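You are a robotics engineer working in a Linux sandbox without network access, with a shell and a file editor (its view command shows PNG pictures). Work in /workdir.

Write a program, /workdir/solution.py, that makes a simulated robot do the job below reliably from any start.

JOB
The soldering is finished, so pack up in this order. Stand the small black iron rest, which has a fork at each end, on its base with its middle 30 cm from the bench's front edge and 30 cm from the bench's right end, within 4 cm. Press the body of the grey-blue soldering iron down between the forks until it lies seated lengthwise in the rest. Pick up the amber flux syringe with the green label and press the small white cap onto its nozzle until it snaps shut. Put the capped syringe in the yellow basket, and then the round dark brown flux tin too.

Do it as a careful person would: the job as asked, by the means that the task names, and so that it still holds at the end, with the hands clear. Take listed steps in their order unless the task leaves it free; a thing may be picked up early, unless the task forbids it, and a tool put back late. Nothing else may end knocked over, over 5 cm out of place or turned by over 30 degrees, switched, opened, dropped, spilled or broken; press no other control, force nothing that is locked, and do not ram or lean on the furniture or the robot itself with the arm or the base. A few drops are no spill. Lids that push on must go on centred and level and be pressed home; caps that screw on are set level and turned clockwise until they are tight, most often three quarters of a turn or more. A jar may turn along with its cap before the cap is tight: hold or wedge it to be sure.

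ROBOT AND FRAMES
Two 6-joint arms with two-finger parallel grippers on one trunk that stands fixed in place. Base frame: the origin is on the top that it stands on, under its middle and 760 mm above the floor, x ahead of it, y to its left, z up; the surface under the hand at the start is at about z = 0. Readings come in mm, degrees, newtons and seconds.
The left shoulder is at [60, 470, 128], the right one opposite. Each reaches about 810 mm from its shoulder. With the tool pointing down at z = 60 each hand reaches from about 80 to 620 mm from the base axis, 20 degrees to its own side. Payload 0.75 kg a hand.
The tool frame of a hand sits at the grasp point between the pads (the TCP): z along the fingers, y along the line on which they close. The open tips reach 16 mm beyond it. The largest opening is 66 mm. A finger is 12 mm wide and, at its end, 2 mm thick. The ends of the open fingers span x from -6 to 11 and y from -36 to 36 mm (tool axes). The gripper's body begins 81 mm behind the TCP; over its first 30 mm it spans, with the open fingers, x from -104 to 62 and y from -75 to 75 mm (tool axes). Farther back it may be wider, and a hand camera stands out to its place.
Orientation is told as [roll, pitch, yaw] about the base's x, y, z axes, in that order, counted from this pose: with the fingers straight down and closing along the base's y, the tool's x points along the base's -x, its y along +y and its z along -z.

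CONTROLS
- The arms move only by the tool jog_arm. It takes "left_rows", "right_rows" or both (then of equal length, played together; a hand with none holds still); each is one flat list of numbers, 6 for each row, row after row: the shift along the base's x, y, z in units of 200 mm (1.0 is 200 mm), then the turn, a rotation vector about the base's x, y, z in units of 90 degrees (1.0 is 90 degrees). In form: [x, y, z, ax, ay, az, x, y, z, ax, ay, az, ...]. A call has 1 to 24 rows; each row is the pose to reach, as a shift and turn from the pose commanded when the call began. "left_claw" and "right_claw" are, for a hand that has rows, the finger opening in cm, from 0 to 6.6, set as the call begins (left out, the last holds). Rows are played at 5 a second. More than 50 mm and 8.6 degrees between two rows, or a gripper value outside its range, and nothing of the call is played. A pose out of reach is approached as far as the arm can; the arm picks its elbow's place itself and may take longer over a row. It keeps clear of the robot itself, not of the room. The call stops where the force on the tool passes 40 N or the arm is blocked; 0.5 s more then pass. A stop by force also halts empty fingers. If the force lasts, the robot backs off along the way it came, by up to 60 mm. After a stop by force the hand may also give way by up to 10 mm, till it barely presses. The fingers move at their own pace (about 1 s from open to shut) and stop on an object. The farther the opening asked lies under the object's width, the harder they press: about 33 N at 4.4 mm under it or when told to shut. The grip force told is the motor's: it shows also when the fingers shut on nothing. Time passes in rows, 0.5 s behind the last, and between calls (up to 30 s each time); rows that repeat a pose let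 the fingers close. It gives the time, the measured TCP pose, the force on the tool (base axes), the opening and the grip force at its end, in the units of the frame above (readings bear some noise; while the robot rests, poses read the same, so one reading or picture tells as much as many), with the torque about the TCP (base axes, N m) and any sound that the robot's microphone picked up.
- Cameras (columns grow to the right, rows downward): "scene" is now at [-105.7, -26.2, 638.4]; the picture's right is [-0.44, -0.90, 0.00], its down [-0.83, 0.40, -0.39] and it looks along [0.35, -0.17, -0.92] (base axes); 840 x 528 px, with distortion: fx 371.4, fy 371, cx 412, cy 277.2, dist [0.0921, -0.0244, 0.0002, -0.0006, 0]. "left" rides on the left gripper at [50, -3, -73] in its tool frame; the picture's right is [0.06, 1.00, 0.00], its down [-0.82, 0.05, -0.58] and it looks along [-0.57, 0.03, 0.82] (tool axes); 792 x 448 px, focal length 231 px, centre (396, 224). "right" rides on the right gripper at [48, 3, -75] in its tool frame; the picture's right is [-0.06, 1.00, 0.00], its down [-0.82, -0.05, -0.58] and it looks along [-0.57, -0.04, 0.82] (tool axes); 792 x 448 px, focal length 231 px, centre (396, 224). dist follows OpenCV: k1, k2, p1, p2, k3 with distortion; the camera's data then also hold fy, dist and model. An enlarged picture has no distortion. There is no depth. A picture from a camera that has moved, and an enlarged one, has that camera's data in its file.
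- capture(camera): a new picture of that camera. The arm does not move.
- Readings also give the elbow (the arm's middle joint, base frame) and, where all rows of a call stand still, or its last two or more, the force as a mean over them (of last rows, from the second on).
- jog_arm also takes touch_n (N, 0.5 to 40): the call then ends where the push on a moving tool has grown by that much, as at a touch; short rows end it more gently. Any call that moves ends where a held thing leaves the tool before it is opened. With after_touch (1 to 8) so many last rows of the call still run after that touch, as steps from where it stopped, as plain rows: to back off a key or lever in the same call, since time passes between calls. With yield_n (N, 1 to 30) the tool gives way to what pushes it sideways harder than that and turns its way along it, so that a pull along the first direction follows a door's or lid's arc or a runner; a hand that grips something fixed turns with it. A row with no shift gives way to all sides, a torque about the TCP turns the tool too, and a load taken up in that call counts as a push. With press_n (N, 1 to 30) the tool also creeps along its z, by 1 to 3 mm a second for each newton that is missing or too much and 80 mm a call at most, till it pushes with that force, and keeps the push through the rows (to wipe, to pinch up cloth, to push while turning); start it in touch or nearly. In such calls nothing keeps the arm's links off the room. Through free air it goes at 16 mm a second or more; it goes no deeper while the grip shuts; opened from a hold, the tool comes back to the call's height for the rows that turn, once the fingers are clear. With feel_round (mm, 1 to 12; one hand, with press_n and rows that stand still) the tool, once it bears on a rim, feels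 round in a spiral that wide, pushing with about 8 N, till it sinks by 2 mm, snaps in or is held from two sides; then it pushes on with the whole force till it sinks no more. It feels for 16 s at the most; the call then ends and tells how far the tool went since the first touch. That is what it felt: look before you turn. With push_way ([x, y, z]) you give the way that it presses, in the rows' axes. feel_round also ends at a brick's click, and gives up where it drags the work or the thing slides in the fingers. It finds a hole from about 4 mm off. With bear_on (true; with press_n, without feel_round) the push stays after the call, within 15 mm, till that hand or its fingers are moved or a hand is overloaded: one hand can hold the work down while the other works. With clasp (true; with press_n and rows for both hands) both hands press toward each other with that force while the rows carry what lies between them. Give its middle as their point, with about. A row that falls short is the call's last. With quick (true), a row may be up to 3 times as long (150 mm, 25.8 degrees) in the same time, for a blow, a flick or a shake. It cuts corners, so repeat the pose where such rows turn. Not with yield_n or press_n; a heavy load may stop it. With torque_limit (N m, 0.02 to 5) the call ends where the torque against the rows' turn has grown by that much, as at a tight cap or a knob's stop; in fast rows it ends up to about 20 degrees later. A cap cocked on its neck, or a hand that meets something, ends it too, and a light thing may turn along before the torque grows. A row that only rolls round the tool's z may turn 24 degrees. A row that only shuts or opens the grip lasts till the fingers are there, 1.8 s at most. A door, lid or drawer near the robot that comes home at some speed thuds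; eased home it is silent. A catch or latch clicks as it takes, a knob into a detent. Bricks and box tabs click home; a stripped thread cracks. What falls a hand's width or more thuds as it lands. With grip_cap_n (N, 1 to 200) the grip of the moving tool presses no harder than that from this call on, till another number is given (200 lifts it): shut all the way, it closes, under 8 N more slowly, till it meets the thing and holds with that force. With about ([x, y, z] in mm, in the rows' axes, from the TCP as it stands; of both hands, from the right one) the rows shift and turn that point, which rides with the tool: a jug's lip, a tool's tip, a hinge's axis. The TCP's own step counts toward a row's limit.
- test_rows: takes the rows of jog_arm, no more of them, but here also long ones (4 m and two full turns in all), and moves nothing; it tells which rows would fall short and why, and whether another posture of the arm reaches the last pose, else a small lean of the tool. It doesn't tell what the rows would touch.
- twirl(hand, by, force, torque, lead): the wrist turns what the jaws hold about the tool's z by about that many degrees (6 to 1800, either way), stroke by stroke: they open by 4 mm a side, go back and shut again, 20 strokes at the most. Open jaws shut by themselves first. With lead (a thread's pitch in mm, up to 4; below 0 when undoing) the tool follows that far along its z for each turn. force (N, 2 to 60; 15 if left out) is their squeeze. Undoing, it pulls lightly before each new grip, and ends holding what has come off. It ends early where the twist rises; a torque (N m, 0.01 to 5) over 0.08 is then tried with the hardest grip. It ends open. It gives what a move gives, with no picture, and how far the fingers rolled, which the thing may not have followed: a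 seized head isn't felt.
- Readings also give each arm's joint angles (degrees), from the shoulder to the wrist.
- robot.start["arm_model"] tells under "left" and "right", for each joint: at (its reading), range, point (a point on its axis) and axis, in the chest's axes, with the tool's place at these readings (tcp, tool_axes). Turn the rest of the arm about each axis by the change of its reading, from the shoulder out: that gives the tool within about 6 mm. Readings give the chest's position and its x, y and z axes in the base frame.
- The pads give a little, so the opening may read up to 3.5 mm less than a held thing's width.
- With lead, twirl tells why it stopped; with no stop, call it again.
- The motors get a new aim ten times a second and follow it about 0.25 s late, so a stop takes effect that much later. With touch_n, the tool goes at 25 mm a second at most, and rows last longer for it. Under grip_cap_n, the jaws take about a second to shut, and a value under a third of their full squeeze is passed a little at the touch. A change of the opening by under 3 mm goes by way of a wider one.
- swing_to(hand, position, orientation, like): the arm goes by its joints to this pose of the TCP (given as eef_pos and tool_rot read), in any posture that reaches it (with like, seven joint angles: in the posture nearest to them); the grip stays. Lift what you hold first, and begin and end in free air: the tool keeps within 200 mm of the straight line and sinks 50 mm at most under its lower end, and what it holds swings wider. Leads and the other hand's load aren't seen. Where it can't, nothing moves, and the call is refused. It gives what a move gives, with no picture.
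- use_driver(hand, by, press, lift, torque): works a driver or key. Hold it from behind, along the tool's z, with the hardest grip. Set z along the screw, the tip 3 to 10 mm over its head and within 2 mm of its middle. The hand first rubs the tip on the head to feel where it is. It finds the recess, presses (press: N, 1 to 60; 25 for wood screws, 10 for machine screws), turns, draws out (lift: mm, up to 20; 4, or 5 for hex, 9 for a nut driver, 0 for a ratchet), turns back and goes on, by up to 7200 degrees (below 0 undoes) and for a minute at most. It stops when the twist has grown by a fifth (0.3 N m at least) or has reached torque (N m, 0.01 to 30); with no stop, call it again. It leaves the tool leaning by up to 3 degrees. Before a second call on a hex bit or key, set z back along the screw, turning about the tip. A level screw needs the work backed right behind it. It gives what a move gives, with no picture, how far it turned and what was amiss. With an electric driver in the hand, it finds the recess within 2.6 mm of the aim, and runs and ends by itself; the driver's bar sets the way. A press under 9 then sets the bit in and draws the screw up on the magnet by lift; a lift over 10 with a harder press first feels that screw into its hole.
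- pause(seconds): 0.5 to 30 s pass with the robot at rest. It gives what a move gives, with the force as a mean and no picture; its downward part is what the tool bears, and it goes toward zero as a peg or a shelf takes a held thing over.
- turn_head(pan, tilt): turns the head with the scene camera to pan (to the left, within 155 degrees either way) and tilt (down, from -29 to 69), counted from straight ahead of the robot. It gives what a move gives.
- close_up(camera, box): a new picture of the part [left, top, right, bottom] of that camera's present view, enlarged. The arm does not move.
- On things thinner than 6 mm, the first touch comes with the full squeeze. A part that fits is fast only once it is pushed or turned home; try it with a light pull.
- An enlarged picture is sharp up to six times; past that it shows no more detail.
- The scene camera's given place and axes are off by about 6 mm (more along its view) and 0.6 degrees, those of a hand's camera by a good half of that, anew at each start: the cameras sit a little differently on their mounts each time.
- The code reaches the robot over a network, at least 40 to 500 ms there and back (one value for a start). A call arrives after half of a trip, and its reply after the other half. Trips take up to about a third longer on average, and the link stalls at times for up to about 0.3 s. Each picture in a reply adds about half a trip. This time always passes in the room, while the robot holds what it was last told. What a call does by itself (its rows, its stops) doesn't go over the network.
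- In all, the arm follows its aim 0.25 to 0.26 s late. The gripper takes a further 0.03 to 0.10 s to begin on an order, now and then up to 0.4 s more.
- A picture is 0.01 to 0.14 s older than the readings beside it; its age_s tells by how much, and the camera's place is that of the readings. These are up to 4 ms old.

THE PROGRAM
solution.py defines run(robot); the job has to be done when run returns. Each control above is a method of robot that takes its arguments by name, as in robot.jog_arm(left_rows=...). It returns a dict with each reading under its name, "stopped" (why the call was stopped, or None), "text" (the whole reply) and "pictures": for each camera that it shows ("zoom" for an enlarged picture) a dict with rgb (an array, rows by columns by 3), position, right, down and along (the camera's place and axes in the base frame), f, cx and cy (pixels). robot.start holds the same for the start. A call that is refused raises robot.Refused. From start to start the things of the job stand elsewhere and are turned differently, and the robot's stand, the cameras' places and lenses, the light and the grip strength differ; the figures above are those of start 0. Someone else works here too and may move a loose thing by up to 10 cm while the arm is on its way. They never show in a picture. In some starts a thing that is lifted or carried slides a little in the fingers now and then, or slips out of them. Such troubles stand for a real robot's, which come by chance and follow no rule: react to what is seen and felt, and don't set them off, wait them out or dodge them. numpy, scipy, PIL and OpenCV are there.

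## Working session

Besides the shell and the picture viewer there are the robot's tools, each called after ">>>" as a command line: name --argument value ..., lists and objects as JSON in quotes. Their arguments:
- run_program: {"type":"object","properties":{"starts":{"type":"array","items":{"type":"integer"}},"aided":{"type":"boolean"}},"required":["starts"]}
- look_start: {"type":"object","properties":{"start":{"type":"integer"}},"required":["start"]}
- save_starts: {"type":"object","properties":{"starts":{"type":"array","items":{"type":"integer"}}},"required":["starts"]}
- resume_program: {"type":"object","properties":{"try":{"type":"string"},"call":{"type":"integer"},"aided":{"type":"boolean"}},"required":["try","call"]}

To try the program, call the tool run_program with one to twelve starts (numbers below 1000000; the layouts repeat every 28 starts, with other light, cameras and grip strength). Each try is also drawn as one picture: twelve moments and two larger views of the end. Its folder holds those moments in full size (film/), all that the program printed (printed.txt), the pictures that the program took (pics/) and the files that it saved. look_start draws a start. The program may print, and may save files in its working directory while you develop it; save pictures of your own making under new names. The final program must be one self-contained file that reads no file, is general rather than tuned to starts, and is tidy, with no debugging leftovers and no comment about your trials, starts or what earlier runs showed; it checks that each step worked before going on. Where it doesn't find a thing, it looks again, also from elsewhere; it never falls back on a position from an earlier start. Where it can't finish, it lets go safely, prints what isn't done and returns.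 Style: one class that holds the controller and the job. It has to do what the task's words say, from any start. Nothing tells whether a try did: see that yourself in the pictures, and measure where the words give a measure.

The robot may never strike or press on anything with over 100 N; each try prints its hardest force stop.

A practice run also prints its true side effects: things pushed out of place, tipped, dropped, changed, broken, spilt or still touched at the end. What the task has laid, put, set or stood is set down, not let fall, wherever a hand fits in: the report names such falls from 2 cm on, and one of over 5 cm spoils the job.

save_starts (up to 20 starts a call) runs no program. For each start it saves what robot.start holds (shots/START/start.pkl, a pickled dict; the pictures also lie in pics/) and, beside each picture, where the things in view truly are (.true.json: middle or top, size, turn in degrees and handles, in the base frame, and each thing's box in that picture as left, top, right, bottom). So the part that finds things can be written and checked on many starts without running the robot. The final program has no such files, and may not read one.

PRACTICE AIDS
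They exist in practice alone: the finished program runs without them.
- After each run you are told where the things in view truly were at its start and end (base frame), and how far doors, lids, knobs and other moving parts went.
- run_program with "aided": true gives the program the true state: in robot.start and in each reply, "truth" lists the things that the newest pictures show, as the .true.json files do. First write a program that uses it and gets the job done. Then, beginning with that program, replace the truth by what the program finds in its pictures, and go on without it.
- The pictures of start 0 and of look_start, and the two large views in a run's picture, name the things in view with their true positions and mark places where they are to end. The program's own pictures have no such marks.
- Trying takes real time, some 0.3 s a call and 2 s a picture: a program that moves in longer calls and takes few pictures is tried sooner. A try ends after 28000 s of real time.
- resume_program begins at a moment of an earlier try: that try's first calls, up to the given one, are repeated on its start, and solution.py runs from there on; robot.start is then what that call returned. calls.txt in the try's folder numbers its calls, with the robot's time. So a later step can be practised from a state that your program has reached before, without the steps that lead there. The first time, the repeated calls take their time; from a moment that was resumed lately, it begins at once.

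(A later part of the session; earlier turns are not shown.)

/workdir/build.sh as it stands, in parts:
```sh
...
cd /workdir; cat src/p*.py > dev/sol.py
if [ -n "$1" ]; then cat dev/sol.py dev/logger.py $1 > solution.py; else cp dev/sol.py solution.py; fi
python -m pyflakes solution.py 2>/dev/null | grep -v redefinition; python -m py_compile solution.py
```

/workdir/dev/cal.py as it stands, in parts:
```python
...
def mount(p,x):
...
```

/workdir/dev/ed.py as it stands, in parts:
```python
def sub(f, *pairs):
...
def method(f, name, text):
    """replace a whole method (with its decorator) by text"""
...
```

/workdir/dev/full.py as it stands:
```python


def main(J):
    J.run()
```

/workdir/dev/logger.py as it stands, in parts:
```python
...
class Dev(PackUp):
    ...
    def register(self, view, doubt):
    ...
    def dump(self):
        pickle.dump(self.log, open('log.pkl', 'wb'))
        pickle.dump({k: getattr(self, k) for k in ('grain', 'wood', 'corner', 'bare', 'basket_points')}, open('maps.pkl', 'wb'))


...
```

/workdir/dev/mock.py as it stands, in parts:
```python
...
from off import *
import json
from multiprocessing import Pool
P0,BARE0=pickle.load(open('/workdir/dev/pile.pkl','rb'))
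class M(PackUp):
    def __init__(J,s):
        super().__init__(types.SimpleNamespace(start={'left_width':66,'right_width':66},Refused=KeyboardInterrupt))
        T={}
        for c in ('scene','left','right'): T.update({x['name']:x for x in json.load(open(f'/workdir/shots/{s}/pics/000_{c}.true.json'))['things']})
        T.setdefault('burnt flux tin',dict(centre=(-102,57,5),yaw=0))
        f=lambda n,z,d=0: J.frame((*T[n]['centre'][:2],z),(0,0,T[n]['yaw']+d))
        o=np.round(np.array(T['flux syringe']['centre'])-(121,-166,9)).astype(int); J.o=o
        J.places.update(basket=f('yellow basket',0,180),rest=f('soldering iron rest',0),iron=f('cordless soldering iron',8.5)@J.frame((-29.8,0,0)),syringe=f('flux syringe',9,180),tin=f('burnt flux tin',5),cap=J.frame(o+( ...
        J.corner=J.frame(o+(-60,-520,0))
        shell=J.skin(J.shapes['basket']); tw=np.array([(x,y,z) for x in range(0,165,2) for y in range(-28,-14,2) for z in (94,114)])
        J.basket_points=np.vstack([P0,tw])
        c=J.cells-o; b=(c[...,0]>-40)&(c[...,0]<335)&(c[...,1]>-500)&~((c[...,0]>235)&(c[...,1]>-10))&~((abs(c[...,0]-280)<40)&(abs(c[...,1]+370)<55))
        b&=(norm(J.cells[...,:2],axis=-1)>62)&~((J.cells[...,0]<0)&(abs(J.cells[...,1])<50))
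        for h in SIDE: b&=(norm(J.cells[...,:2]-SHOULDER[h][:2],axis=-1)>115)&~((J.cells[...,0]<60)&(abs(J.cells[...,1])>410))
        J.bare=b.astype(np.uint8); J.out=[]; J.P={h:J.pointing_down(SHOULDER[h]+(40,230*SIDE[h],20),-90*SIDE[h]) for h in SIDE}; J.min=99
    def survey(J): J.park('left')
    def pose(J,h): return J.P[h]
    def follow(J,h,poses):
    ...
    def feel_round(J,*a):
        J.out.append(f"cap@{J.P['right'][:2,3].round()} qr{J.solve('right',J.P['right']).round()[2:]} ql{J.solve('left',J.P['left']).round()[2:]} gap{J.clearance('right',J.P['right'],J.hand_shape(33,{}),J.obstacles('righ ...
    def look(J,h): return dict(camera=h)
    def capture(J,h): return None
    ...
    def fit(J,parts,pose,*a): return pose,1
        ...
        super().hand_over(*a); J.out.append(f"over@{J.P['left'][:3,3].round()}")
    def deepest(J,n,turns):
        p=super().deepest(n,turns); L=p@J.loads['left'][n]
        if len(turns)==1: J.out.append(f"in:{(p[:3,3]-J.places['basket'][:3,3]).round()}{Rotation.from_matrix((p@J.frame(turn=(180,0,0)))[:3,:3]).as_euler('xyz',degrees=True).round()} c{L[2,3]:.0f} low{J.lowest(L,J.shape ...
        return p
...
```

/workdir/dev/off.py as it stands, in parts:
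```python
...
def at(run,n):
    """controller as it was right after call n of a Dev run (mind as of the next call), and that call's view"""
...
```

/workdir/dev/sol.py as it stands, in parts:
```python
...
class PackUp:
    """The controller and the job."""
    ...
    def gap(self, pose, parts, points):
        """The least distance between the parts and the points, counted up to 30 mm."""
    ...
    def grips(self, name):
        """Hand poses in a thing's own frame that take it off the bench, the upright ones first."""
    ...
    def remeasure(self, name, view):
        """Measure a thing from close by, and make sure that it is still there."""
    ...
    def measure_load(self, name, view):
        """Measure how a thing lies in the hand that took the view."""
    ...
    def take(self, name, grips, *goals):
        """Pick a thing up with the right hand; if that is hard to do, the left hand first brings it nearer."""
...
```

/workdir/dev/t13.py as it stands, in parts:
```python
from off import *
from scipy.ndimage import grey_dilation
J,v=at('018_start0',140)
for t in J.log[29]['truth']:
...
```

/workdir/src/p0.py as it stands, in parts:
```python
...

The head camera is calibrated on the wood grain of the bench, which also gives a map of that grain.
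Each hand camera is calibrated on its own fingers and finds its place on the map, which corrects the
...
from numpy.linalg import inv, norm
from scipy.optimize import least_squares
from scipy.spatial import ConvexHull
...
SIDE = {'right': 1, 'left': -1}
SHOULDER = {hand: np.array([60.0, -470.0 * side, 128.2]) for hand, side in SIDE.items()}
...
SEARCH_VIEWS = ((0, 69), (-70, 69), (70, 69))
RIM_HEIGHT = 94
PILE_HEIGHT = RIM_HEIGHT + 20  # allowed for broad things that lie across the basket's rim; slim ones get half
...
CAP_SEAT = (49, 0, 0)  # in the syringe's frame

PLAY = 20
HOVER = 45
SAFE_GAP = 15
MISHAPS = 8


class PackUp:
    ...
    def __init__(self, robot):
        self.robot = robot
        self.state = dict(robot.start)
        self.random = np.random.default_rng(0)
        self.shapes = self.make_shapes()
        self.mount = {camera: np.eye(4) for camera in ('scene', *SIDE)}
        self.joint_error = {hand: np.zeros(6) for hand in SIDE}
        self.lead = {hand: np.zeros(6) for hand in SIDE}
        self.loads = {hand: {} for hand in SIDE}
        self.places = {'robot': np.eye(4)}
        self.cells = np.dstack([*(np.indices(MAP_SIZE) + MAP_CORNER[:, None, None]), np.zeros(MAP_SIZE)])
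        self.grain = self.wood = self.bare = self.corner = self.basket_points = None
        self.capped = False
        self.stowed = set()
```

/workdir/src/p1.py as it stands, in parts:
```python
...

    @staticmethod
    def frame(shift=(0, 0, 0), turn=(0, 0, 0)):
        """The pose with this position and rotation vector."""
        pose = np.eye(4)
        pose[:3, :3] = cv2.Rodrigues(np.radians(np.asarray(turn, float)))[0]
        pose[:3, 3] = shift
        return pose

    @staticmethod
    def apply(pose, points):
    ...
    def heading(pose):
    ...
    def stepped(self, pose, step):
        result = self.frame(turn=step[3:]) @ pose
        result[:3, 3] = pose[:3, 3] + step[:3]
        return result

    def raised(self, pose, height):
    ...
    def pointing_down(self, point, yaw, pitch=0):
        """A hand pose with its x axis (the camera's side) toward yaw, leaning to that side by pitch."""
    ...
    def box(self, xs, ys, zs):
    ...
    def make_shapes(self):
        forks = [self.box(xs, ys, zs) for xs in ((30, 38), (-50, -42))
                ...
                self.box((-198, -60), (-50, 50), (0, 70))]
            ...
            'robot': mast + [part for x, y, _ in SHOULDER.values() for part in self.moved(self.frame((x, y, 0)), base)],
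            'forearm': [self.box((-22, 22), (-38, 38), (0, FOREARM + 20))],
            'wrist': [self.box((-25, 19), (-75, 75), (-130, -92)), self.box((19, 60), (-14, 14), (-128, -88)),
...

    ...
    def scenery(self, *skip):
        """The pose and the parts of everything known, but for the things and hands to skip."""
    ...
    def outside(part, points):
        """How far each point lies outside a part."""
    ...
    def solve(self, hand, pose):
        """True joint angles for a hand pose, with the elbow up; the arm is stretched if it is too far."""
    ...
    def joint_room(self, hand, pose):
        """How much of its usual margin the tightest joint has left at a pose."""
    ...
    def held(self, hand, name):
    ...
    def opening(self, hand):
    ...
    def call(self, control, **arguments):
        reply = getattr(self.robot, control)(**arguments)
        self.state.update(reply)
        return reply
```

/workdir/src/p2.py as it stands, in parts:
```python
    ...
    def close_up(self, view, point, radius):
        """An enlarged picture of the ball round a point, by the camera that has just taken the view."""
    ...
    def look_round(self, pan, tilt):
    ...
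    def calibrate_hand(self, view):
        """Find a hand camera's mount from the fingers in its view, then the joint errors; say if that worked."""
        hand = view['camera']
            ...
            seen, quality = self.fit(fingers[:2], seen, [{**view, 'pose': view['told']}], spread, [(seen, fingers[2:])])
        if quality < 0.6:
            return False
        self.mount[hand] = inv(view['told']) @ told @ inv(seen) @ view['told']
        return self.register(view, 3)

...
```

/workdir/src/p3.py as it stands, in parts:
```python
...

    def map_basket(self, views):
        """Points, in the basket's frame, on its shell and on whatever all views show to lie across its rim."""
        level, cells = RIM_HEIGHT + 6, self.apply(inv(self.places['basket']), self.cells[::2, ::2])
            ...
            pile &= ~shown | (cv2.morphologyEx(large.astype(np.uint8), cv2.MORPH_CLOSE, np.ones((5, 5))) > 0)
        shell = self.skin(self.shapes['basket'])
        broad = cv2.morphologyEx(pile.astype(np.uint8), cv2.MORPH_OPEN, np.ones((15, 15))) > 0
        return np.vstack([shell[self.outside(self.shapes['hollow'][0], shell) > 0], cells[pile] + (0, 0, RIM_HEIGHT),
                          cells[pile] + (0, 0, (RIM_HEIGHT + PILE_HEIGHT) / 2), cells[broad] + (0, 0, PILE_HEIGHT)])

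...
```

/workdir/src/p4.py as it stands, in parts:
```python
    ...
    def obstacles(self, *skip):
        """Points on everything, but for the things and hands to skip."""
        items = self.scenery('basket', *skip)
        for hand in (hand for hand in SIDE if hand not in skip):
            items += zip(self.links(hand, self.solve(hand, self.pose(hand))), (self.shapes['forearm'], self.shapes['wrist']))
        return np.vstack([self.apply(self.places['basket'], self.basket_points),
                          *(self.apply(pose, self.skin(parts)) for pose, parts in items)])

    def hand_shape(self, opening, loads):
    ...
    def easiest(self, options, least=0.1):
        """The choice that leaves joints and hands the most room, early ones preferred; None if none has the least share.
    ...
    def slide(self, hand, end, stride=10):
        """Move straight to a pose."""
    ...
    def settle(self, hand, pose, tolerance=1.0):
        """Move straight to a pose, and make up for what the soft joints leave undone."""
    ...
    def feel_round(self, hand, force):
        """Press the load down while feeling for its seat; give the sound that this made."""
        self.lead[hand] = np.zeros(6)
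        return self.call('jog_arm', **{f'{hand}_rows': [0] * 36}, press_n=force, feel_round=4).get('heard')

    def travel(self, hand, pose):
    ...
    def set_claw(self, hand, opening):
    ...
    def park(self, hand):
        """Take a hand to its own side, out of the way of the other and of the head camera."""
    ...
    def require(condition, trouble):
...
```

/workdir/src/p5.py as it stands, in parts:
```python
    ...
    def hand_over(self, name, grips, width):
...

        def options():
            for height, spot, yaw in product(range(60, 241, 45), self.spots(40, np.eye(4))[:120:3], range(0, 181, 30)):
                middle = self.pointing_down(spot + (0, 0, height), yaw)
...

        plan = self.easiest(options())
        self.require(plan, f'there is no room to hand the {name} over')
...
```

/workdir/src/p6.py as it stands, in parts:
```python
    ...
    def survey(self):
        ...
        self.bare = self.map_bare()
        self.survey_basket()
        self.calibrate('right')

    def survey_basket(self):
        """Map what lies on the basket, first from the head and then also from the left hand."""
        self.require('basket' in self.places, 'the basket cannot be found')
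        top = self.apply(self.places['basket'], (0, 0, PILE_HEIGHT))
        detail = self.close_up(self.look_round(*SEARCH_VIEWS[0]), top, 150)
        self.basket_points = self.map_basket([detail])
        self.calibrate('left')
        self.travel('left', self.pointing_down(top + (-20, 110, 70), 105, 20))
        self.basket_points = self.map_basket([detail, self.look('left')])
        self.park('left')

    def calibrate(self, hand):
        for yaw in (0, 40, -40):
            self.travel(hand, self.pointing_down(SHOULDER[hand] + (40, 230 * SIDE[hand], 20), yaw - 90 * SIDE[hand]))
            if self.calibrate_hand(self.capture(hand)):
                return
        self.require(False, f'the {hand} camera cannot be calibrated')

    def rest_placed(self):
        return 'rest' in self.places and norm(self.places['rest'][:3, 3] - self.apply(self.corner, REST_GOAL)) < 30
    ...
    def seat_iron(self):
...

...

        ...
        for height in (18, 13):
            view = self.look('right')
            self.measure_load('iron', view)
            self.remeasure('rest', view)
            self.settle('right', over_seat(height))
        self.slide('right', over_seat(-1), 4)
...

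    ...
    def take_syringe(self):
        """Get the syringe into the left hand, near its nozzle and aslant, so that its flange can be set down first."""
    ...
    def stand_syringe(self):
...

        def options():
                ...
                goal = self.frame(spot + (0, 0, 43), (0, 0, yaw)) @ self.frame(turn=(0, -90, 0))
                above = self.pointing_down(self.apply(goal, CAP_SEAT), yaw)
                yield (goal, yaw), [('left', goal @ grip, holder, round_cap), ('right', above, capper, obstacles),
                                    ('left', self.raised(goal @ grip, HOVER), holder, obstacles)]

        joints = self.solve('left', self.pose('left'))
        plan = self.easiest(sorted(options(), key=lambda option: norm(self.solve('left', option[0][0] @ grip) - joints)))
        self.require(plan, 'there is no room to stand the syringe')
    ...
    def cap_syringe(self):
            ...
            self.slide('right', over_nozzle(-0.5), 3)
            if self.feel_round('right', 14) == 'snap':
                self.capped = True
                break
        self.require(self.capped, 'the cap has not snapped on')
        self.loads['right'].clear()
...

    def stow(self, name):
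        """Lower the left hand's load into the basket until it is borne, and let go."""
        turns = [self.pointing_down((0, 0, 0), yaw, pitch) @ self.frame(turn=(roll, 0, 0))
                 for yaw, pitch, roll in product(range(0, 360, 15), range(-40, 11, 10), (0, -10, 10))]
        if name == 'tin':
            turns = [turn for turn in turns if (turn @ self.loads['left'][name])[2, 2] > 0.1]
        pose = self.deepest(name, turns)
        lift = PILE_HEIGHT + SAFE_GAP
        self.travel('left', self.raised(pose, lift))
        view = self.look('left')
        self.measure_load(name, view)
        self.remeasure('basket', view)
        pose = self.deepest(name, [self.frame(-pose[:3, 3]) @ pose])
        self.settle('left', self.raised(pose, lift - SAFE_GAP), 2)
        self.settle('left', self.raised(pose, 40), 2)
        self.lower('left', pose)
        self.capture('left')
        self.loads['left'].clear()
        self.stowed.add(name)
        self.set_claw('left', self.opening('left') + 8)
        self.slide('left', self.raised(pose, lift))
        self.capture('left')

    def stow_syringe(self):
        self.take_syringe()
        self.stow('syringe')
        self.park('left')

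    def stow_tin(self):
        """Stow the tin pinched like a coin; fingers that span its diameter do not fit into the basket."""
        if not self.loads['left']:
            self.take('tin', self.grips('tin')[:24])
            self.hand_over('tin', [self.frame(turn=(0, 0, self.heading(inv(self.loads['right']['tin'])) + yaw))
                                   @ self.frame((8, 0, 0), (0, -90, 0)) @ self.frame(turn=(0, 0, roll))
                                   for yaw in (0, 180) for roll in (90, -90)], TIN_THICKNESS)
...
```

View /workdir/pics/a.jpg

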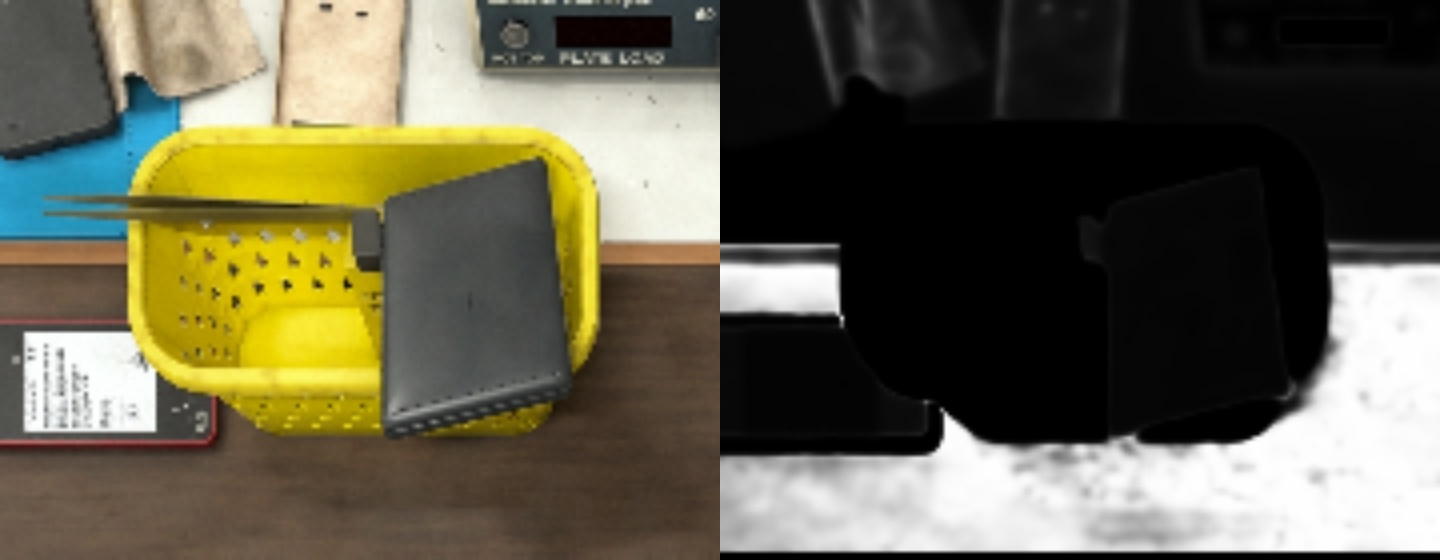

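```bash
cd /workdir && cp -r src old/src_b && cat > dev/x.py <<'E'
from ed import *
sub('src/p0.py',("from scipy.optimize","from scipy.ndimage import grey_dilation\nfrom scipy.optimize"),
 ("self.grain = self.wood = self.bare = self.corner = self.basket_points = None","self.grain = self.wood = self.bare = self.corner = self.pile = self.sound = None"),
 ("SAFE_GAP = 15\n","SAFE_GAP = 15\nWALL_GAP = 5\nPILE_GAP = 10\n"))
sub('src/p1.py',("        self.state.update(reply)\n","        self.state.update(reply)\n        self.sound = reply.get('heard') or self.sound\n"))
sub('src/p3.py',('''    def map_basket(self, views):
        """Points, in the basket's frame, on its shell and on whatever all views show to lie across its rim."""''','''    def map_pile(self, views):
        """Points, in the basket's frame, on whatever all views show to lie across its rim."""'''),
("        shell = self.skin(self.shapes['basket'])\n",""),
('''        return np.vstack([shell[self.outside(self.shapes['hollow'][0], shell) > 0], cells[pile] + (0, 0, RIM_HEIGHT),
                          cells[pile] + (0, 0, (RIM_HEIGHT + PILE_HEIGHT) / 2), cells[broad] + (0, 0, PILE_HEIGHT)])''',
'''        return np.vstack([cells[pile] + (0, 0, RIM_HEIGHT), cells[pile] + (0, 0, (RIM_HEIGHT + PILE_HEIGHT) / 2),
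                          cells[broad] + (0, 0, PILE_HEIGHT)])'''))
sub('src/p4.py',("self.scenery('basket', *skip)","self.scenery(*skip)"),
("""        return np.vstack([self.apply(self.places['basket'], self.basket_points),
                          *(self.apply(pose, self.skin(parts)) for pose, parts in items)])""",
"""        return np.vstack([self.apply(self.places['basket'], self.pile), *(self.apply(pose, self.skin(parts)) for pose, parts in items)])"""))
method('src/p4.py','lower','')
method('src/p6.py','survey_basket','''
    def survey_basket(self):
        """Map what lies on the basket, first from the head and then also from the left hand; give both views."""
        self.require('basket' in self.places, 'the basket cannot be found')
        top = self.apply(self.places['basket'], (0, 0, PILE_HEIGHT))
        views = [self.close_up(self.look_round(*SEARCH_VIEWS[0]), top, 150)]
        self.pile = self.map_pile(views)
        self.calibrate('left')
        self.travel('left', self.pointing_down(top + (-20, 110, 70), 105, 20))
        views.append(self.look('left'))
        self.pile = self.map_pile(views)
        self.park('left')
        return views
''')
method('src/p6.py','calibrate','''
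    def calibrate(self, hand):
        for yaw in (0, 40, -40):
            if not self.joint_error[hand].any():
                self.travel(hand, self.pointing_down(SHOULDER[hand] + (40, 230 * SIDE[hand], 20), yaw - 90 * SIDE[hand]))
                self.calibrate_hand(self.capture(hand))
        self.require(self.joint_error[hand].any(), f'the {hand} camera cannot be calibrated')
''')
sub('src/p2.py',("then the joint errors; say if that worked.","then the joint errors."),
("""        if quality < 0.6:
            return False
        self.mount[hand] = inv(view['told']) @ told @ inv(seen) @ view['told']
        return self.register(view, 3)""","""        if quality > 0.6:
            self.mount[hand] = inv(view['told']) @ told @ inv(seen) @ view['told']
            self.register(view, 3)"""))
method('src/p6.py','deepest','''
    def relief(self, way, points, margin):
        """How high balls round the points reach along a way's z axis, on a grid of 2 mm about that axis."""
        points, relief = self.apply(inv(way), points), np.full((300, 300), -np.inf)
        points = points[norm(points, axis=1) < 290]
        np.maximum.at(relief, tuple(np.round(points[:, :2] / 2 + 150).astype(int).T), points[:, 2])
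        reach = margin // 2
        ball = margin ** 2 - 4 * np.square(np.mgrid[-reach:reach + 1, -reach:reach + 1]).sum(0)
        return grey_dilation(relief, footprint=ball >= 0, structure=np.sqrt(ball.clip(0)))

    def deepest(self, name, turns, slants):
        """The turn, the slant and the end pose of the straight way on which the left hand gets its load lowest into the basket."""
        basket, load = self.places['basket'], self.loads['left'][name]
        walls = np.vstack([self.skin(self.shapes['hollow']), self.skin(self.shapes['basket'])])
        walls = walls[(walls[:, 2] < 85) | (self.outside(self.shapes['hollow'][0], walls) > 0.1)]
        walls = np.vstack([self.apply(basket, walls), self.obstacles('basket', *SIDE)])
        skin = self.skin(self.hand_shape(self.opening('left') + RELEASE, self.loads['left']))
        best = (RIM_HEIGHT, None)
        for slant in slants:
            way = basket @ self.frame(turn=(slant, 0, 0))
            relief = np.maximum(self.relief(way, walls, WALL_GAP), self.relief(way, self.apply(basket, self.pile), PILE_GAP))
            cells = np.argwhere(relief > -np.inf)
            ends = np.column_stack([2 * (cells - 150), grey_dilation(relief, 9)[tuple(cells.T)]])
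            ends = self.apply(self.frame(turn=(slant, 0, 0)), ends)
            cells = cells[(self.outside(self.shapes['hollow'][0], ends) < 0) & (ends[:, 2] < RIM_HEIGHT)]
            for turn in turns if len(cells) else ():
                points = self.apply(inv(way) @ self.frame(basket[:3, 3]) @ turn, skin[self.apply(turn, skin)[:, 2] < PILE_HEIGHT])
                covered = (cells @ (300, 1))[:, None] + np.round(points[:, :2] / 2).astype(int) @ (300, 1)
                spots = self.apply(way, np.column_stack([2 * (cells - 150), (relief.take(covered) - points[:, 2]).max(1)]))
                costs = abs(self.apply(inv(basket), spots + (turn @ load)[:3, 3])) @ (0, 0.4, 1)
                pose = self.frame(spots[costs.argmin()]) @ turn
                if costs.min() < best[0] and self.joint_room('left', self.entrance(pose, slant)) > 0.6:
                    best = (costs.min(), (turn, slant, pose))
        self.require(best[1], f'there is no room for the {name} in the basket')
        return best[1]

    def entrance(self, pose, slant, share=1.0):
        """The pose that lies this share of a slanting way out of the basket."""
        direction = (self.places['basket'] @ self.frame(turn=(slant, 0, 0)))[:3, 2]
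        return self.frame(direction * share * PILE_HEIGHT / direction[2]) @ pose
''')
method('src/p6.py','stow','''
    def stow(self, name):
        """Lower the left hand's load into the basket, keeping off what lies there, and let go; give the pose where."""
        turns = [self.pointing_down((0, 0, 0), yaw, pitch) @ self.frame(turn=(roll, 0, 0))
                 for yaw, pitch, roll in product(range(0, 360, 15), range(-20, 21, 10), (0, -12, 12))]
        middle = self.frame(self.apply(self.places['basket'], (0, 0, RIM_HEIGHT / 2)))
        turn, slant, pose = self.deepest(name, [turn for turn in turns if self.joint_room('left', middle @ turn) > 1], (0, -15, 15, -30, 30))
        self.travel('left', self.entrance(pose, slant))
        view = self.look('left')
        self.measure_load(name, view)
        self.remeasure('basket', view)
        pose = self.deepest(name, [turn], [slant])[2]
        for share in (0.85, 0.35, 0):
            self.settle('left', self.entrance(pose, slant, share), 2.5)
        self.capture('left')
        self.loads['left'], left_at = {}, self.held('left', name)
        self.stowed.add(name)
        self.set_claw('left', self.opening('left') + RELEASE)
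        self.capture('left')
        self.slide('left', self.entrance(pose, slant))
        self.set_claw('left', 66)
        self.park('left')
        return left_at
''')
method('src/p6.py','stow_syringe','''
    def stow_syringe(self):
        """Stow the syringe, and measure how it has come to lie."""
        self.take_syringe()
        left_at = self.stow('syringe')
        flange, views = self.apply(left_at, (-43, 0, 0)), self.survey_basket()
        guesses = [self.frame((*flange[:2], 14), (0, 0, self.heading(left_at) + turn)) @ self.frame(turn=(0, -rise, 0)) @ self.frame((43, 0, 0))
                   for turn, rise in product(range(-60, 61, 15), (8, 22, 36, 50))]
        self.places['syringe'], _ = max((self.fit(self.shapes['syringe'], guess, views, (4, 4, 3, 0, 5, 5), ()) for guess in guesses),
                                        key=lambda found: found[1])
''')
sub('src/p0.py',("PLAY = 20\n","PLAY = 20\nRELEASE = 7\n"))
sub('src/p6.py',("self.grips('tin')[:24]","self.grips('tin')"),("self.frame((8, 0, 0), (0, -90, 0))","self.frame((13, 0, 0), (0, -90, 0))"),
("""                above = self.pointing_down(self.apply(goal, CAP_SEAT), yaw)
                yield (goal, yaw), [""","""                facing = self.heading(goal @ grip @ self.frame(turn=(0, -90, 0)))
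                above = self.pointing_down(self.apply(goal, CAP_SEAT), facing)
                yield (goal, facing), ["""),
("""            if self.feel_round('right', 14) == 'snap':
                self.capped = True
""","""            self.feel_round('right', 14)
            self.capped = self.sound == 'snap'
            if self.capped:
"""),
("""        self.look('right')
        for _ in range(4):
""","""        self.look('right')
        self.sound = None
        for _ in range(4):
"""))
sub('src/p4.py',("""for its seat; give the sound that this made.""","for its seat."),("        return self.call('jog_arm', **{f'{hand}_rows': [0] * 36}, press_n=force, feel_round=4).get('heard')","        self.call('jog_arm', **{f'{hand}_rows': [0] * 36}, press_n=force, feel_round=4)"))
sub('dev/logger.py',("'basket_points'","'pile'"))
sub('dev/mock.py',("P0,BARE0=pickle.load(open('/workdir/dev/pile.pkl','rb'))","P0=pickle.load(open('/workdir/dev/pile2.pkl','rb'))"),
("""        shell=J.skin(J.shapes['basket']); tw=np.array([(x,y,z) for x in range(0,165,2) for y in range(-28,-14,2) for z in (94,114)])
        J.basket_points=np.vstack([P0,tw])""","        J.pile=J.apply(inv(J.places['basket']),P0+o)"),
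("; return 'snap'","; J.sound='snap'"),("    def pose(J,h)","    def survey_basket(J): pass\n    def pose(J,h)"),
("""    def deepest(J,n,turns):
        p=super().deepest(n,turns); L""","""    def deepest(J,n,turns,sl):
        t=time.time(); r=super().deepest(n,turns,sl); p=r[2]; J.out+=[f'{time.time()-t:.0f}s sl{r[1]}']*(len(sl)>1); L"""),("        return p\n","        return r\n"))
E
cat > dev/t16.py <<'E'
from off import *
J,v=at('018_start0',140); loc=J.basket_points; n=np.flatnonzero((loc[:,2]==104))[0]; k=(loc[:,2]==104).sum()
pickle.dump(J.apply(J.places['basket'],loc[n-k:]),open('dev/pile2.pkl','wb')); print(len(loc),n,k)
E
python dev/t16.py && python dev/x.py && ./build.sh dev/full.py && time OMP_NUM_THREADS=1 python dev/mock.py 0 5 11 20
```

```text
17259 9671 4585
0 [0 0] 42s R:rest z34 R:iron z50 L:syringe/ z90 R:cap z123 cap@[ 15 -195] qr[125 -0 65 39] ql[77 79 31 84] gap6 15s sl-30 z239 in:[-27 78 70][-12 -20 165] c56 low18 R:tin(1.7,8) ROUTE right 9 to [ 15 -120 60] z61 over@[ 21 -116 71] 13s sl-15 z198 in:[-10 34 46][ 12 10 -165] c34 low8
5 [-100 -100] 38s R:rest z34 R:iron(1.6,11)/ z83 R:syringe z60 over@[ -39 -194 76] FAIL the left hand has no clear way
11 [-100    0] 159s R:rest z32 R:iron z50 R:syringe z60 ROUTE left 5 to [-75 -67 108] over@[-48 -82 76] z90 R:cap(0.9,18) ROUTE right 13 to [-110 -95 118] z119 cap@[-110 -95] qr[ 95 0 71 -20] ql[ 69 -65 69 -72] gap7 ROUTE right 12 to [ 230 -360 178] 16s sl-30 z215 in:[-27 78 71][-12 -20 165] c57 low17 R:tin/ ROUTE right 5 to [-102 57 47] z229 over@[ -3 -141 70] 15s sl-15 z197 in:[-11 34 48][ 12 10 -165] c35 low9
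20 [-50 -50] 71s R:rest z33 R:iron z50 R:syringe z246 JOINT right 0.13 JOINT right 0.17 over@[-23 193 76] z93 R:cap z149 cap@[65 55] qr[ 58 0 85 -30] ql[ 138 -106 43 -39] gap7 15s sl-30 z189 in:[-23 32 68][ 12 -10 -150] c57 low21 R:tin z383 over@[-41 159 71] 12s sl-15 z196 in:[-11 34 48][ 12 10 -165] c35 low9
real	3m17.550s
user	4m57.298s
sys	0m11.289s
```

```bash
cd /workdir && cat > dev/x.py <<'E'
from ed import *
sub('src/p1.py',("            'forearm':","            'fence': [self.box((-400, -60), (-1, 1), (195, 260))],\n            'forearm':"))
sub('src/p4.py',('''        """Points on everything, but for the things and hands to skip."""
        items = self.scenery(*skip)''','''        """Points on everything but for the things and hands to skip, and on a fence that keeps the arms before the mast."""
        items = [(np.eye(4), self.shapes['fence']), *self.scenery(*skip)]'''),
('''    @staticmethod
    def eased(''','''    def nearest_first(self, options):
        """Options in the order of how high their first two stations are, and how far the joints have to turn for them."""
        joints = {hand: self.solve(hand, self.pose(hand)) for hand in SIDE}
        return sorted(options, key=lambda option: sum(norm(self.solve(hand, pose) - joints[hand]) + 0.3 * pose[2, 3]
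                                                      for hand, pose, *_ in option[1][:2]))

    @staticmethod
    def eased('''))
sub('src/p5.py',("self.spots(40, np.eye(4))[:120:3]","self.spots(40, self.frame((150, 0, 0)))[:150:3]"),("range(60, 241, 45)","(60, 100, 150)"),("plan = self.easiest(options())","plan = self.easiest(self.nearest_first(options()))"))
sub('src/p6.py',("""        joints = self.solve('left', self.pose('left'))
        plan = self.easiest(sorted(options(), key=lambda option: norm(self.solve('left', option[0][0] @ grip) - joints)))""","""        plan = self.easiest(self.nearest_first(options()))"""),("@ (0, 0.4, 1)","@ (0.12, 0.4, 1)"))
sub('dev/mock.py',("    def pose(J,h)","    def stow(J,n):\n        if 'STOW' in os.environ: return super().stow(n)\n        J.travel('left',J.pointing_down(J.o+(190,165,183),180,-15)); J.loads['left']={}; J.set_claw('left',66); J.park('left'); return J.frame(J.o+(270,170,50),(0,0,180))\n    def pose(J,h)"),("import json","import json,os"))
E
python dev/x.py && ./build.sh dev/full.py && time OMP_NUM_THREADS=1 python dev/mock.py 0 2 4 5 8 11 13 14 15 16 17 20 21 23 24 26
```

```text
0 [0 0] 12s R:rest z34 R:iron z50 L:syringe/ z90 R:cap(2.3,10) z194 cap@[ 140 -245] qr[132 0 65 -49] ql[ 58 -63 30 -103] gap6 z189 R:tin(1.7,8) z182 over@[194 161 161] z183
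2 [  0 -50] 15s R:rest z31 R:iron(1.3,10) z51 R:syringe z60 over@[ 144 -144 76] z321 R:cap z119 cap@[90 30] qr[ 68 0 81 -33] ql[ 134 -111 39 -39] gap7 z214 R:tin z133 over@[144 186 111] z183
4 [0 0] 19s R:rest z30 R:iron z50 L:syringe/ z90 R:cap(2.3,10) z194 cap@[ 140 -245] qr[132 0 65 -49] ql[ 58 -63 30 -103] gap6 z189 L:tin/ z31 R:tin/ z150 over@[115 238 160] z193
5 [-100 -100] 45s R:rest z34 R:iron(1.6,12)/ z83 R:syringe z151 over@[ 61 -19 166] z268 JOINT left -0.00 JOINT left 0.05 R:cap(1.9,14) z159 cap@[ -85 -220] qr[123 0 65 74] ql[56 65 41 96] gap7 z214 R:tin ROUTE right 11 to [-10 205 100] z183 over@[-14 211 111] z183
8 [  0 -50] 15s R:rest z33 R:iron z62 R:syringe z60 over@[ 144 -144 76] z321 R:cap z119 cap@[90 30] qr[ 68 0 81 -33] ql[ 134 -111 39 -39] gap7 z214 R:tin/ z157 over@[144 162 160] z183
11 [-100    0] 105s R:rest z32 R:iron z50 R:syringe z150 over@[ 86 -19 166] z166 R:cap(2.5,10) ROUTE right 11 to [ 120 -100 48] z119 cap@[ 190 -170] qr[115 0 66 21] ql[49 63 67 85] gap7 z207 L:tin(1.9,10)/ ROUTE left 12 to [-102 57 47] ROUTE left 6 to [ 90 -95 27] z181 R:tin(2.5,14) z60 over@[ 46 -116 71] z183
13 [0 0] 13s R:rest z34 R:iron z60 L:syringe/ z90 R:cap(2.3,10) z194 cap@[ 140 -245] qr[132 0 65 -49] ql[ 58 -63 30 -103] gap6 ROUTE left 13 to [190 165 183] z189 R:tin(1.0,8) z150 over@[171 109 161] z186
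14 [  0 -50] 29s R:rest z32 R:iron(1.5,7)/ z52 R:syringe z60 over@[ 144 -144 76] z126 R:cap z123 cap@[ 15 -195] qr[125 0 65 39] ql[77 79 31 84] gap7 z214 L:tin(2.1,7) ROUTE left 12 to [100 39 47] ROUTE left 9 to [ 90 105 27] z32 R:tin/ z150 over@[165 238 160] z194
15 [  0 -50] 19s R:rest z31 R:iron z50 R:syringe z60 over@[ 144 -144 76] z321 R:cap z119 cap@[90 30] qr[ 68 0 81 -33] ql[ 134 -111 39 -39] gap7 z214 R:tin(2.1,11) z182 over@[194 136 161] z183
16 [  0 -50] 16s R:rest z35 R:iron z50 R:syringe z60 over@[ 144 -144 76] z321 R:cap z119 cap@[90 30] qr[ 68 0 81 -33] ql[ 134 -111 39 -39] gap7 z214 R:tin z157 over@[144 161 161] z183
17 [-100 -100] 2s R:rest z39 R:iron z59 R:syringe(2.8,11)/ FAIL there is no room to hand the syringe over
20 [-50 -50] 13s R:rest z33 R:iron z50 R:syringe z151 over@[111 31 166] z172 R:cap z123 cap@[ -60 -195] qr[121 0 65 68] ql[67 71 41 87] gap7 z214 R:tin z158 over@[144 111 161] z183
21 [0 0] 20s R:rest/ z34 R:iron z59 L:syringe/ z90 R:cap(2.3,10) z194 cap@[ 140 -245] qr[132 0 65 -49] ql[ 58 -63 30 -103] gap6 z189 L:tin z31 R:tin(1.0,15)/ z150 over@[144 212 160] z183
23 [  0 -50] 17s R:rest z33 R:iron z62 R:syringe z60 over@[ 144 -144 76] z321 R:cap z119 cap@[90 30] qr[ 68 0 81 -33] ql[ 134 -111 39 -39] gap7 z214 R:tin z182 over@[194 136 161] z183
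24 [  0 -50] 16s R:rest z31 R:iron z50 R:syringe z60 over@[ 144 -144 76] z321 R:cap z119 cap@[90 30] qr[ 68 0 81 -33] ql[ 134 -111 39 -39] gap7 z214 R:tin z132 over@[144 186 111] z183
26 [-50 -50] 15s R:rest/ z36 R:iron z58 R:syringe z151 over@[111 31 166] z172 R:cap z123 cap@[ -60 -195] qr[121 0 65 68] ql[67 71 41 87] gap7 z214 R:tin z158 over@[144 111 161] z183
real	3m6.695s
user	6m9.356s
sys	0m0.511s
```

```bash
cd /workdir && awk -F'[][ ]' '$2>=195 && $2<=207 || $2>=35 && $2<=42 || $2>=162 && $2<=176' runs/018_start0/dev.txt | cut -c1-150 | grep -v fit; cat > dev/t17.py <<'E'
from off import *
J=PackUp(types.SimpleNamespace(start={}))
for gx in (-20,-24):
  for y,p in product((0,180),(0,15,-15)):
    R=J.pointing_down((gx,0,-5.5),y,p); print(gx,y,p,[round(J.gap(inv(R)@J.frame(turn=(r,0,0))@J.pointing_down((22,0,-4.5),0,30),J.hand_shape(38,{}),J.skin(J.hand_shape(38,{})))) for r in (90,-90)],end='; ')
log=pickle.load(open('runs/018_start0/log.pkl','rb'))
for n in range(195,208): s=log[n]['state']; print(n,log[n]['name'],s['right_eef_pos'],s['right_wrist_force'],s['left_eef_pos'],s['left_wrist_force'],[t['centre'] for t in log[n]['truth'] or [] if 'tin' in t['name']])
E
python dev/t17.py
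```

```text
[35 t52]   register right False [0. 0. 0. 0. 0. 0.]
[36 t55]   slide right [  2.7  -3.1 -17.6] left [ 1.  -0.2 -0.   0.2 -0.1  0.2] F [0.3, 3.2, 6.3] 
[37 t55]   register right False [0. 0. 0. 0. 0. 0.]
[38 t58]   slide right [  1.5  -0.3 -21.7] left [ 1.2  0.4  0.2  0.1 -0.3  0.4] F [-3.7, -2.6, 6.9] 
[39 t60]   slide right [1.2 0.4 0.2] left [-1.8 -0.2  0.4 -0.2  0.2 -0.2] F [-7.5, -6.7, 4.5] 
[40 t62]   slide right [-1.8 -0.2  0.4] left [-1.5 -0.1  0.5 -0.1  0.1 -0.1] F [3.3, 2.9, 0.3] 
[41 t64]   slide right [-1.5 -0.1  0.5] left [ 0.2  1.3  0.1  0.1 -0.1 -0. ] F [12.5, 13.1, -4.0] 
[42 t66] claw right 0 -> 43.5 32.6 at [ 369.  -124.6    6.8]
[162 t350]   register left True [ 0.3 -0.4  0.1  0.   0.   0. ]
[163 t354]   slide left [  0.8   1.  -23.3] left [ 1.1 -0.4 -0.1  0.2 -0.  -0.1] F [0.3, -4.2, 6.1] 
[164 t356]   slide left [ 1.1 -0.4 -0.1] left [ 0.  -0.9  1.4 -0.3 -0.  -0. ] F [-2.8, 16.6, 0.0] 
[165 t357]   slide left [ 0.  -0.9  1.4] left [-0.9  0.8 -0.7  0.1  0.1  0. ] F [1.0, -3.9, -6.6] 
[166 t359]   slide left [-0.9  0.8 -0.7] left [ 0.2  0.4 -1.2  0.1 -0.1 -0. ] F [2.6, -18.4, -2.1] 
[167 t361] claw left 0 -> 51.5 32.7 at [116.2  10.4   3.4]
[168 t363]   slide left [ 0.  0. 30.] left [-0.3  0.7 -0.3  0.1  0.2 -0.1] F [-0.4, 2.2, -8.6] 
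[169 t363]   register left True [-0.   0.1  0.1  0.   0.  -0. ]
[170 t366] travel left [114.8 -43.7  29.4] rpy[-179.7    3.1   29.7] q [ 83.  37.  70.   3.  72. -68.] left [ 1.4 -0.6  1.2 -0.2 -0.  -0.2]
[171 t366]   register left True [ 0.2 -0.4  0.3 -0.  -0.   0. ]
[172 t369]   slide left [  1.3  -0.2 -16.3] left [-1.3  0.2 -0.   0.2 -0.2  0. ] F [1.0, -1.1, 3.9] 
[173 t372]   slide left [-1.3  0.2 -9. ] left [-2.6 -0.3 -1.1  0.2  0.1  0.2] F [1.9, -4.1, 6.8] 
[176 t377] claw left 73 -> 65.9 0.1 at [117.9 -43.2   3.5]
[195 t423] travel right [ 15. 130.  60.] rpy[-180.    45.5  -30. ] q [ 81.  42.  66.  49.  63. -90.] left [ 0.7  2.1  0.3  0.6 -0.4  0.2]
[196 t423]   register right True [-3.8 -2.8 -1.4 -0.2  0.4  0.3]
[201 t442] travel left [-17.4 142.9  99. ] rpy[-137.    -0.6 -120.6] q [ 129.    2.  122.  -46.   71. -150.] left [ 1.2  0.1  1.1 -0.3 -0.2  0.3]
[202 t442]   register left True [ 4.6  0.4 -0.9  0.8  0.1 -0.1]
[203 t446]   slide left [ 23.4 -16.2 -35. ] left [-0.1 -0.1  0.1 -0.2 -0.2  0.1] F [-3.0, -1.3, 7.2] 
[204 t447] claw left 0 -> 9.0 32.6 at [ 11.  125.8  62.4]
[205 t449] claw right 73 -> 65.8 0.0 at [ 10.7 125.4  52.6]
[206 t451]   slide right [ 28.2 -15.5  31.4] left [ 0.  -0.7 -4.5 -0.4  0.1  0.1] F [3.5, 22.3, -3.3] 
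-20 0 0 [24, 23]; -20 0 15 [11, 11]; -20 0 -15 [30, 30]; -20 180 0 [20, 20]; -20 180 15 [30, 30]; -20 180 -15 [7, 7]; -24 0 0 [27, 27]; -24 0 15 [14, 13]; -24 0 -15 [30, 30]; -24 180 0 [23, 23]; -24 180 15 [30, 30]; -24 180 -15 [9, 10]; 195 jog_arm [17.1, 120.4, 61.7] [0.6, -2.6, 3.7] [223.4, 357.7, 192.3] [4.2, -1.7, 0.9] [[15.0, 124.0, 60.0]]
196 capture [17.1, 120.4, 61.7] [0.6, -2.6, 3.7] [223.4, 357.7, 192.3] [4.2, -1.7, 0.9] [[15.0, 124.0, 60.0]]
197 jog_arm [17.4, 120.3, 60.2] [-0.6, -2.3, 3.4] [139.7, 407.4, 192.5] [6.9, -5.4, 6.2] [[15.0, 124.0, 59.0]]
198 jog_arm [17.6, 120.0, 58.9] [-0.2, -4.4, 2.6] [134.6, 339.5, 148.6] [0.7, 1.2, 5.8] [[15.0, 123.0, 58.0]]
199 jog_arm [17.7, 120.3, 58.1] [-1.4, -7.6, 1.4] [15.0, 262.6, 106.6] [-0.1, -1.8, 5.6] [[16.0, 124.0, 57.0]]
200 jog_arm [17.7, 120.3, 57.9] [-0.9, -7.2, 1.7] [4.7, 261.2, 104.5] [-1.4, -1.5, 6.2] [[16.0, 124.0, 57.0]]
201 jog_arm [17.7, 120.4, 57.6] [-0.2, -5.6, 2.9] [-19.9, 163.0, 104.8] [6.0, 10.0, -0.7] [[16.0, 124.0, 56.0]]
202 capture [17.7, 120.4, 57.6] [-0.2, -5.6, 2.9] [-19.9, 163.0, 104.8] [6.0, 10.0, -0.7] [[16.0, 124.0, 56.0]]
203 jog_arm [17.8, 120.5, 57.1] [-0.6, -4.7, 2.0] [4.3, 147.2, 70.2] [-3.0, -1.3, 7.2] [[16.0, 124.0, 56.0]]
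204 jog_arm [16.8, 120.1, 55.7] [-0.6, -2.9, 0.9] [5.7, 145.9, 70.6] [-1.4, -3.3, 5.4] [[15.0, 123.0, 54.0]]
205 jog_arm [17.2, 120.6, 55.9] [1.9, 7.7, 2.1] [5.7, 146.6, 69.8] [-2.5, -2.6, 4.2] [[15.0, 124.0, 53.0]]
206 jog_arm [46.1, 106.3, 91.8] [3.5, 22.3, -3.3] [5.9, 147.2, 69.2] [-2.6, -3.5, 4.5] [[15.0, 125.0, 53.0]]
207 jog_arm [47.6, 107.8, 117.3] [-1.4, -0.2, -8.3] [6.1, 147.6, 68.8] [-0.8, -2.9, 3.5] [[15.0, 125.0, 52.0]]
```

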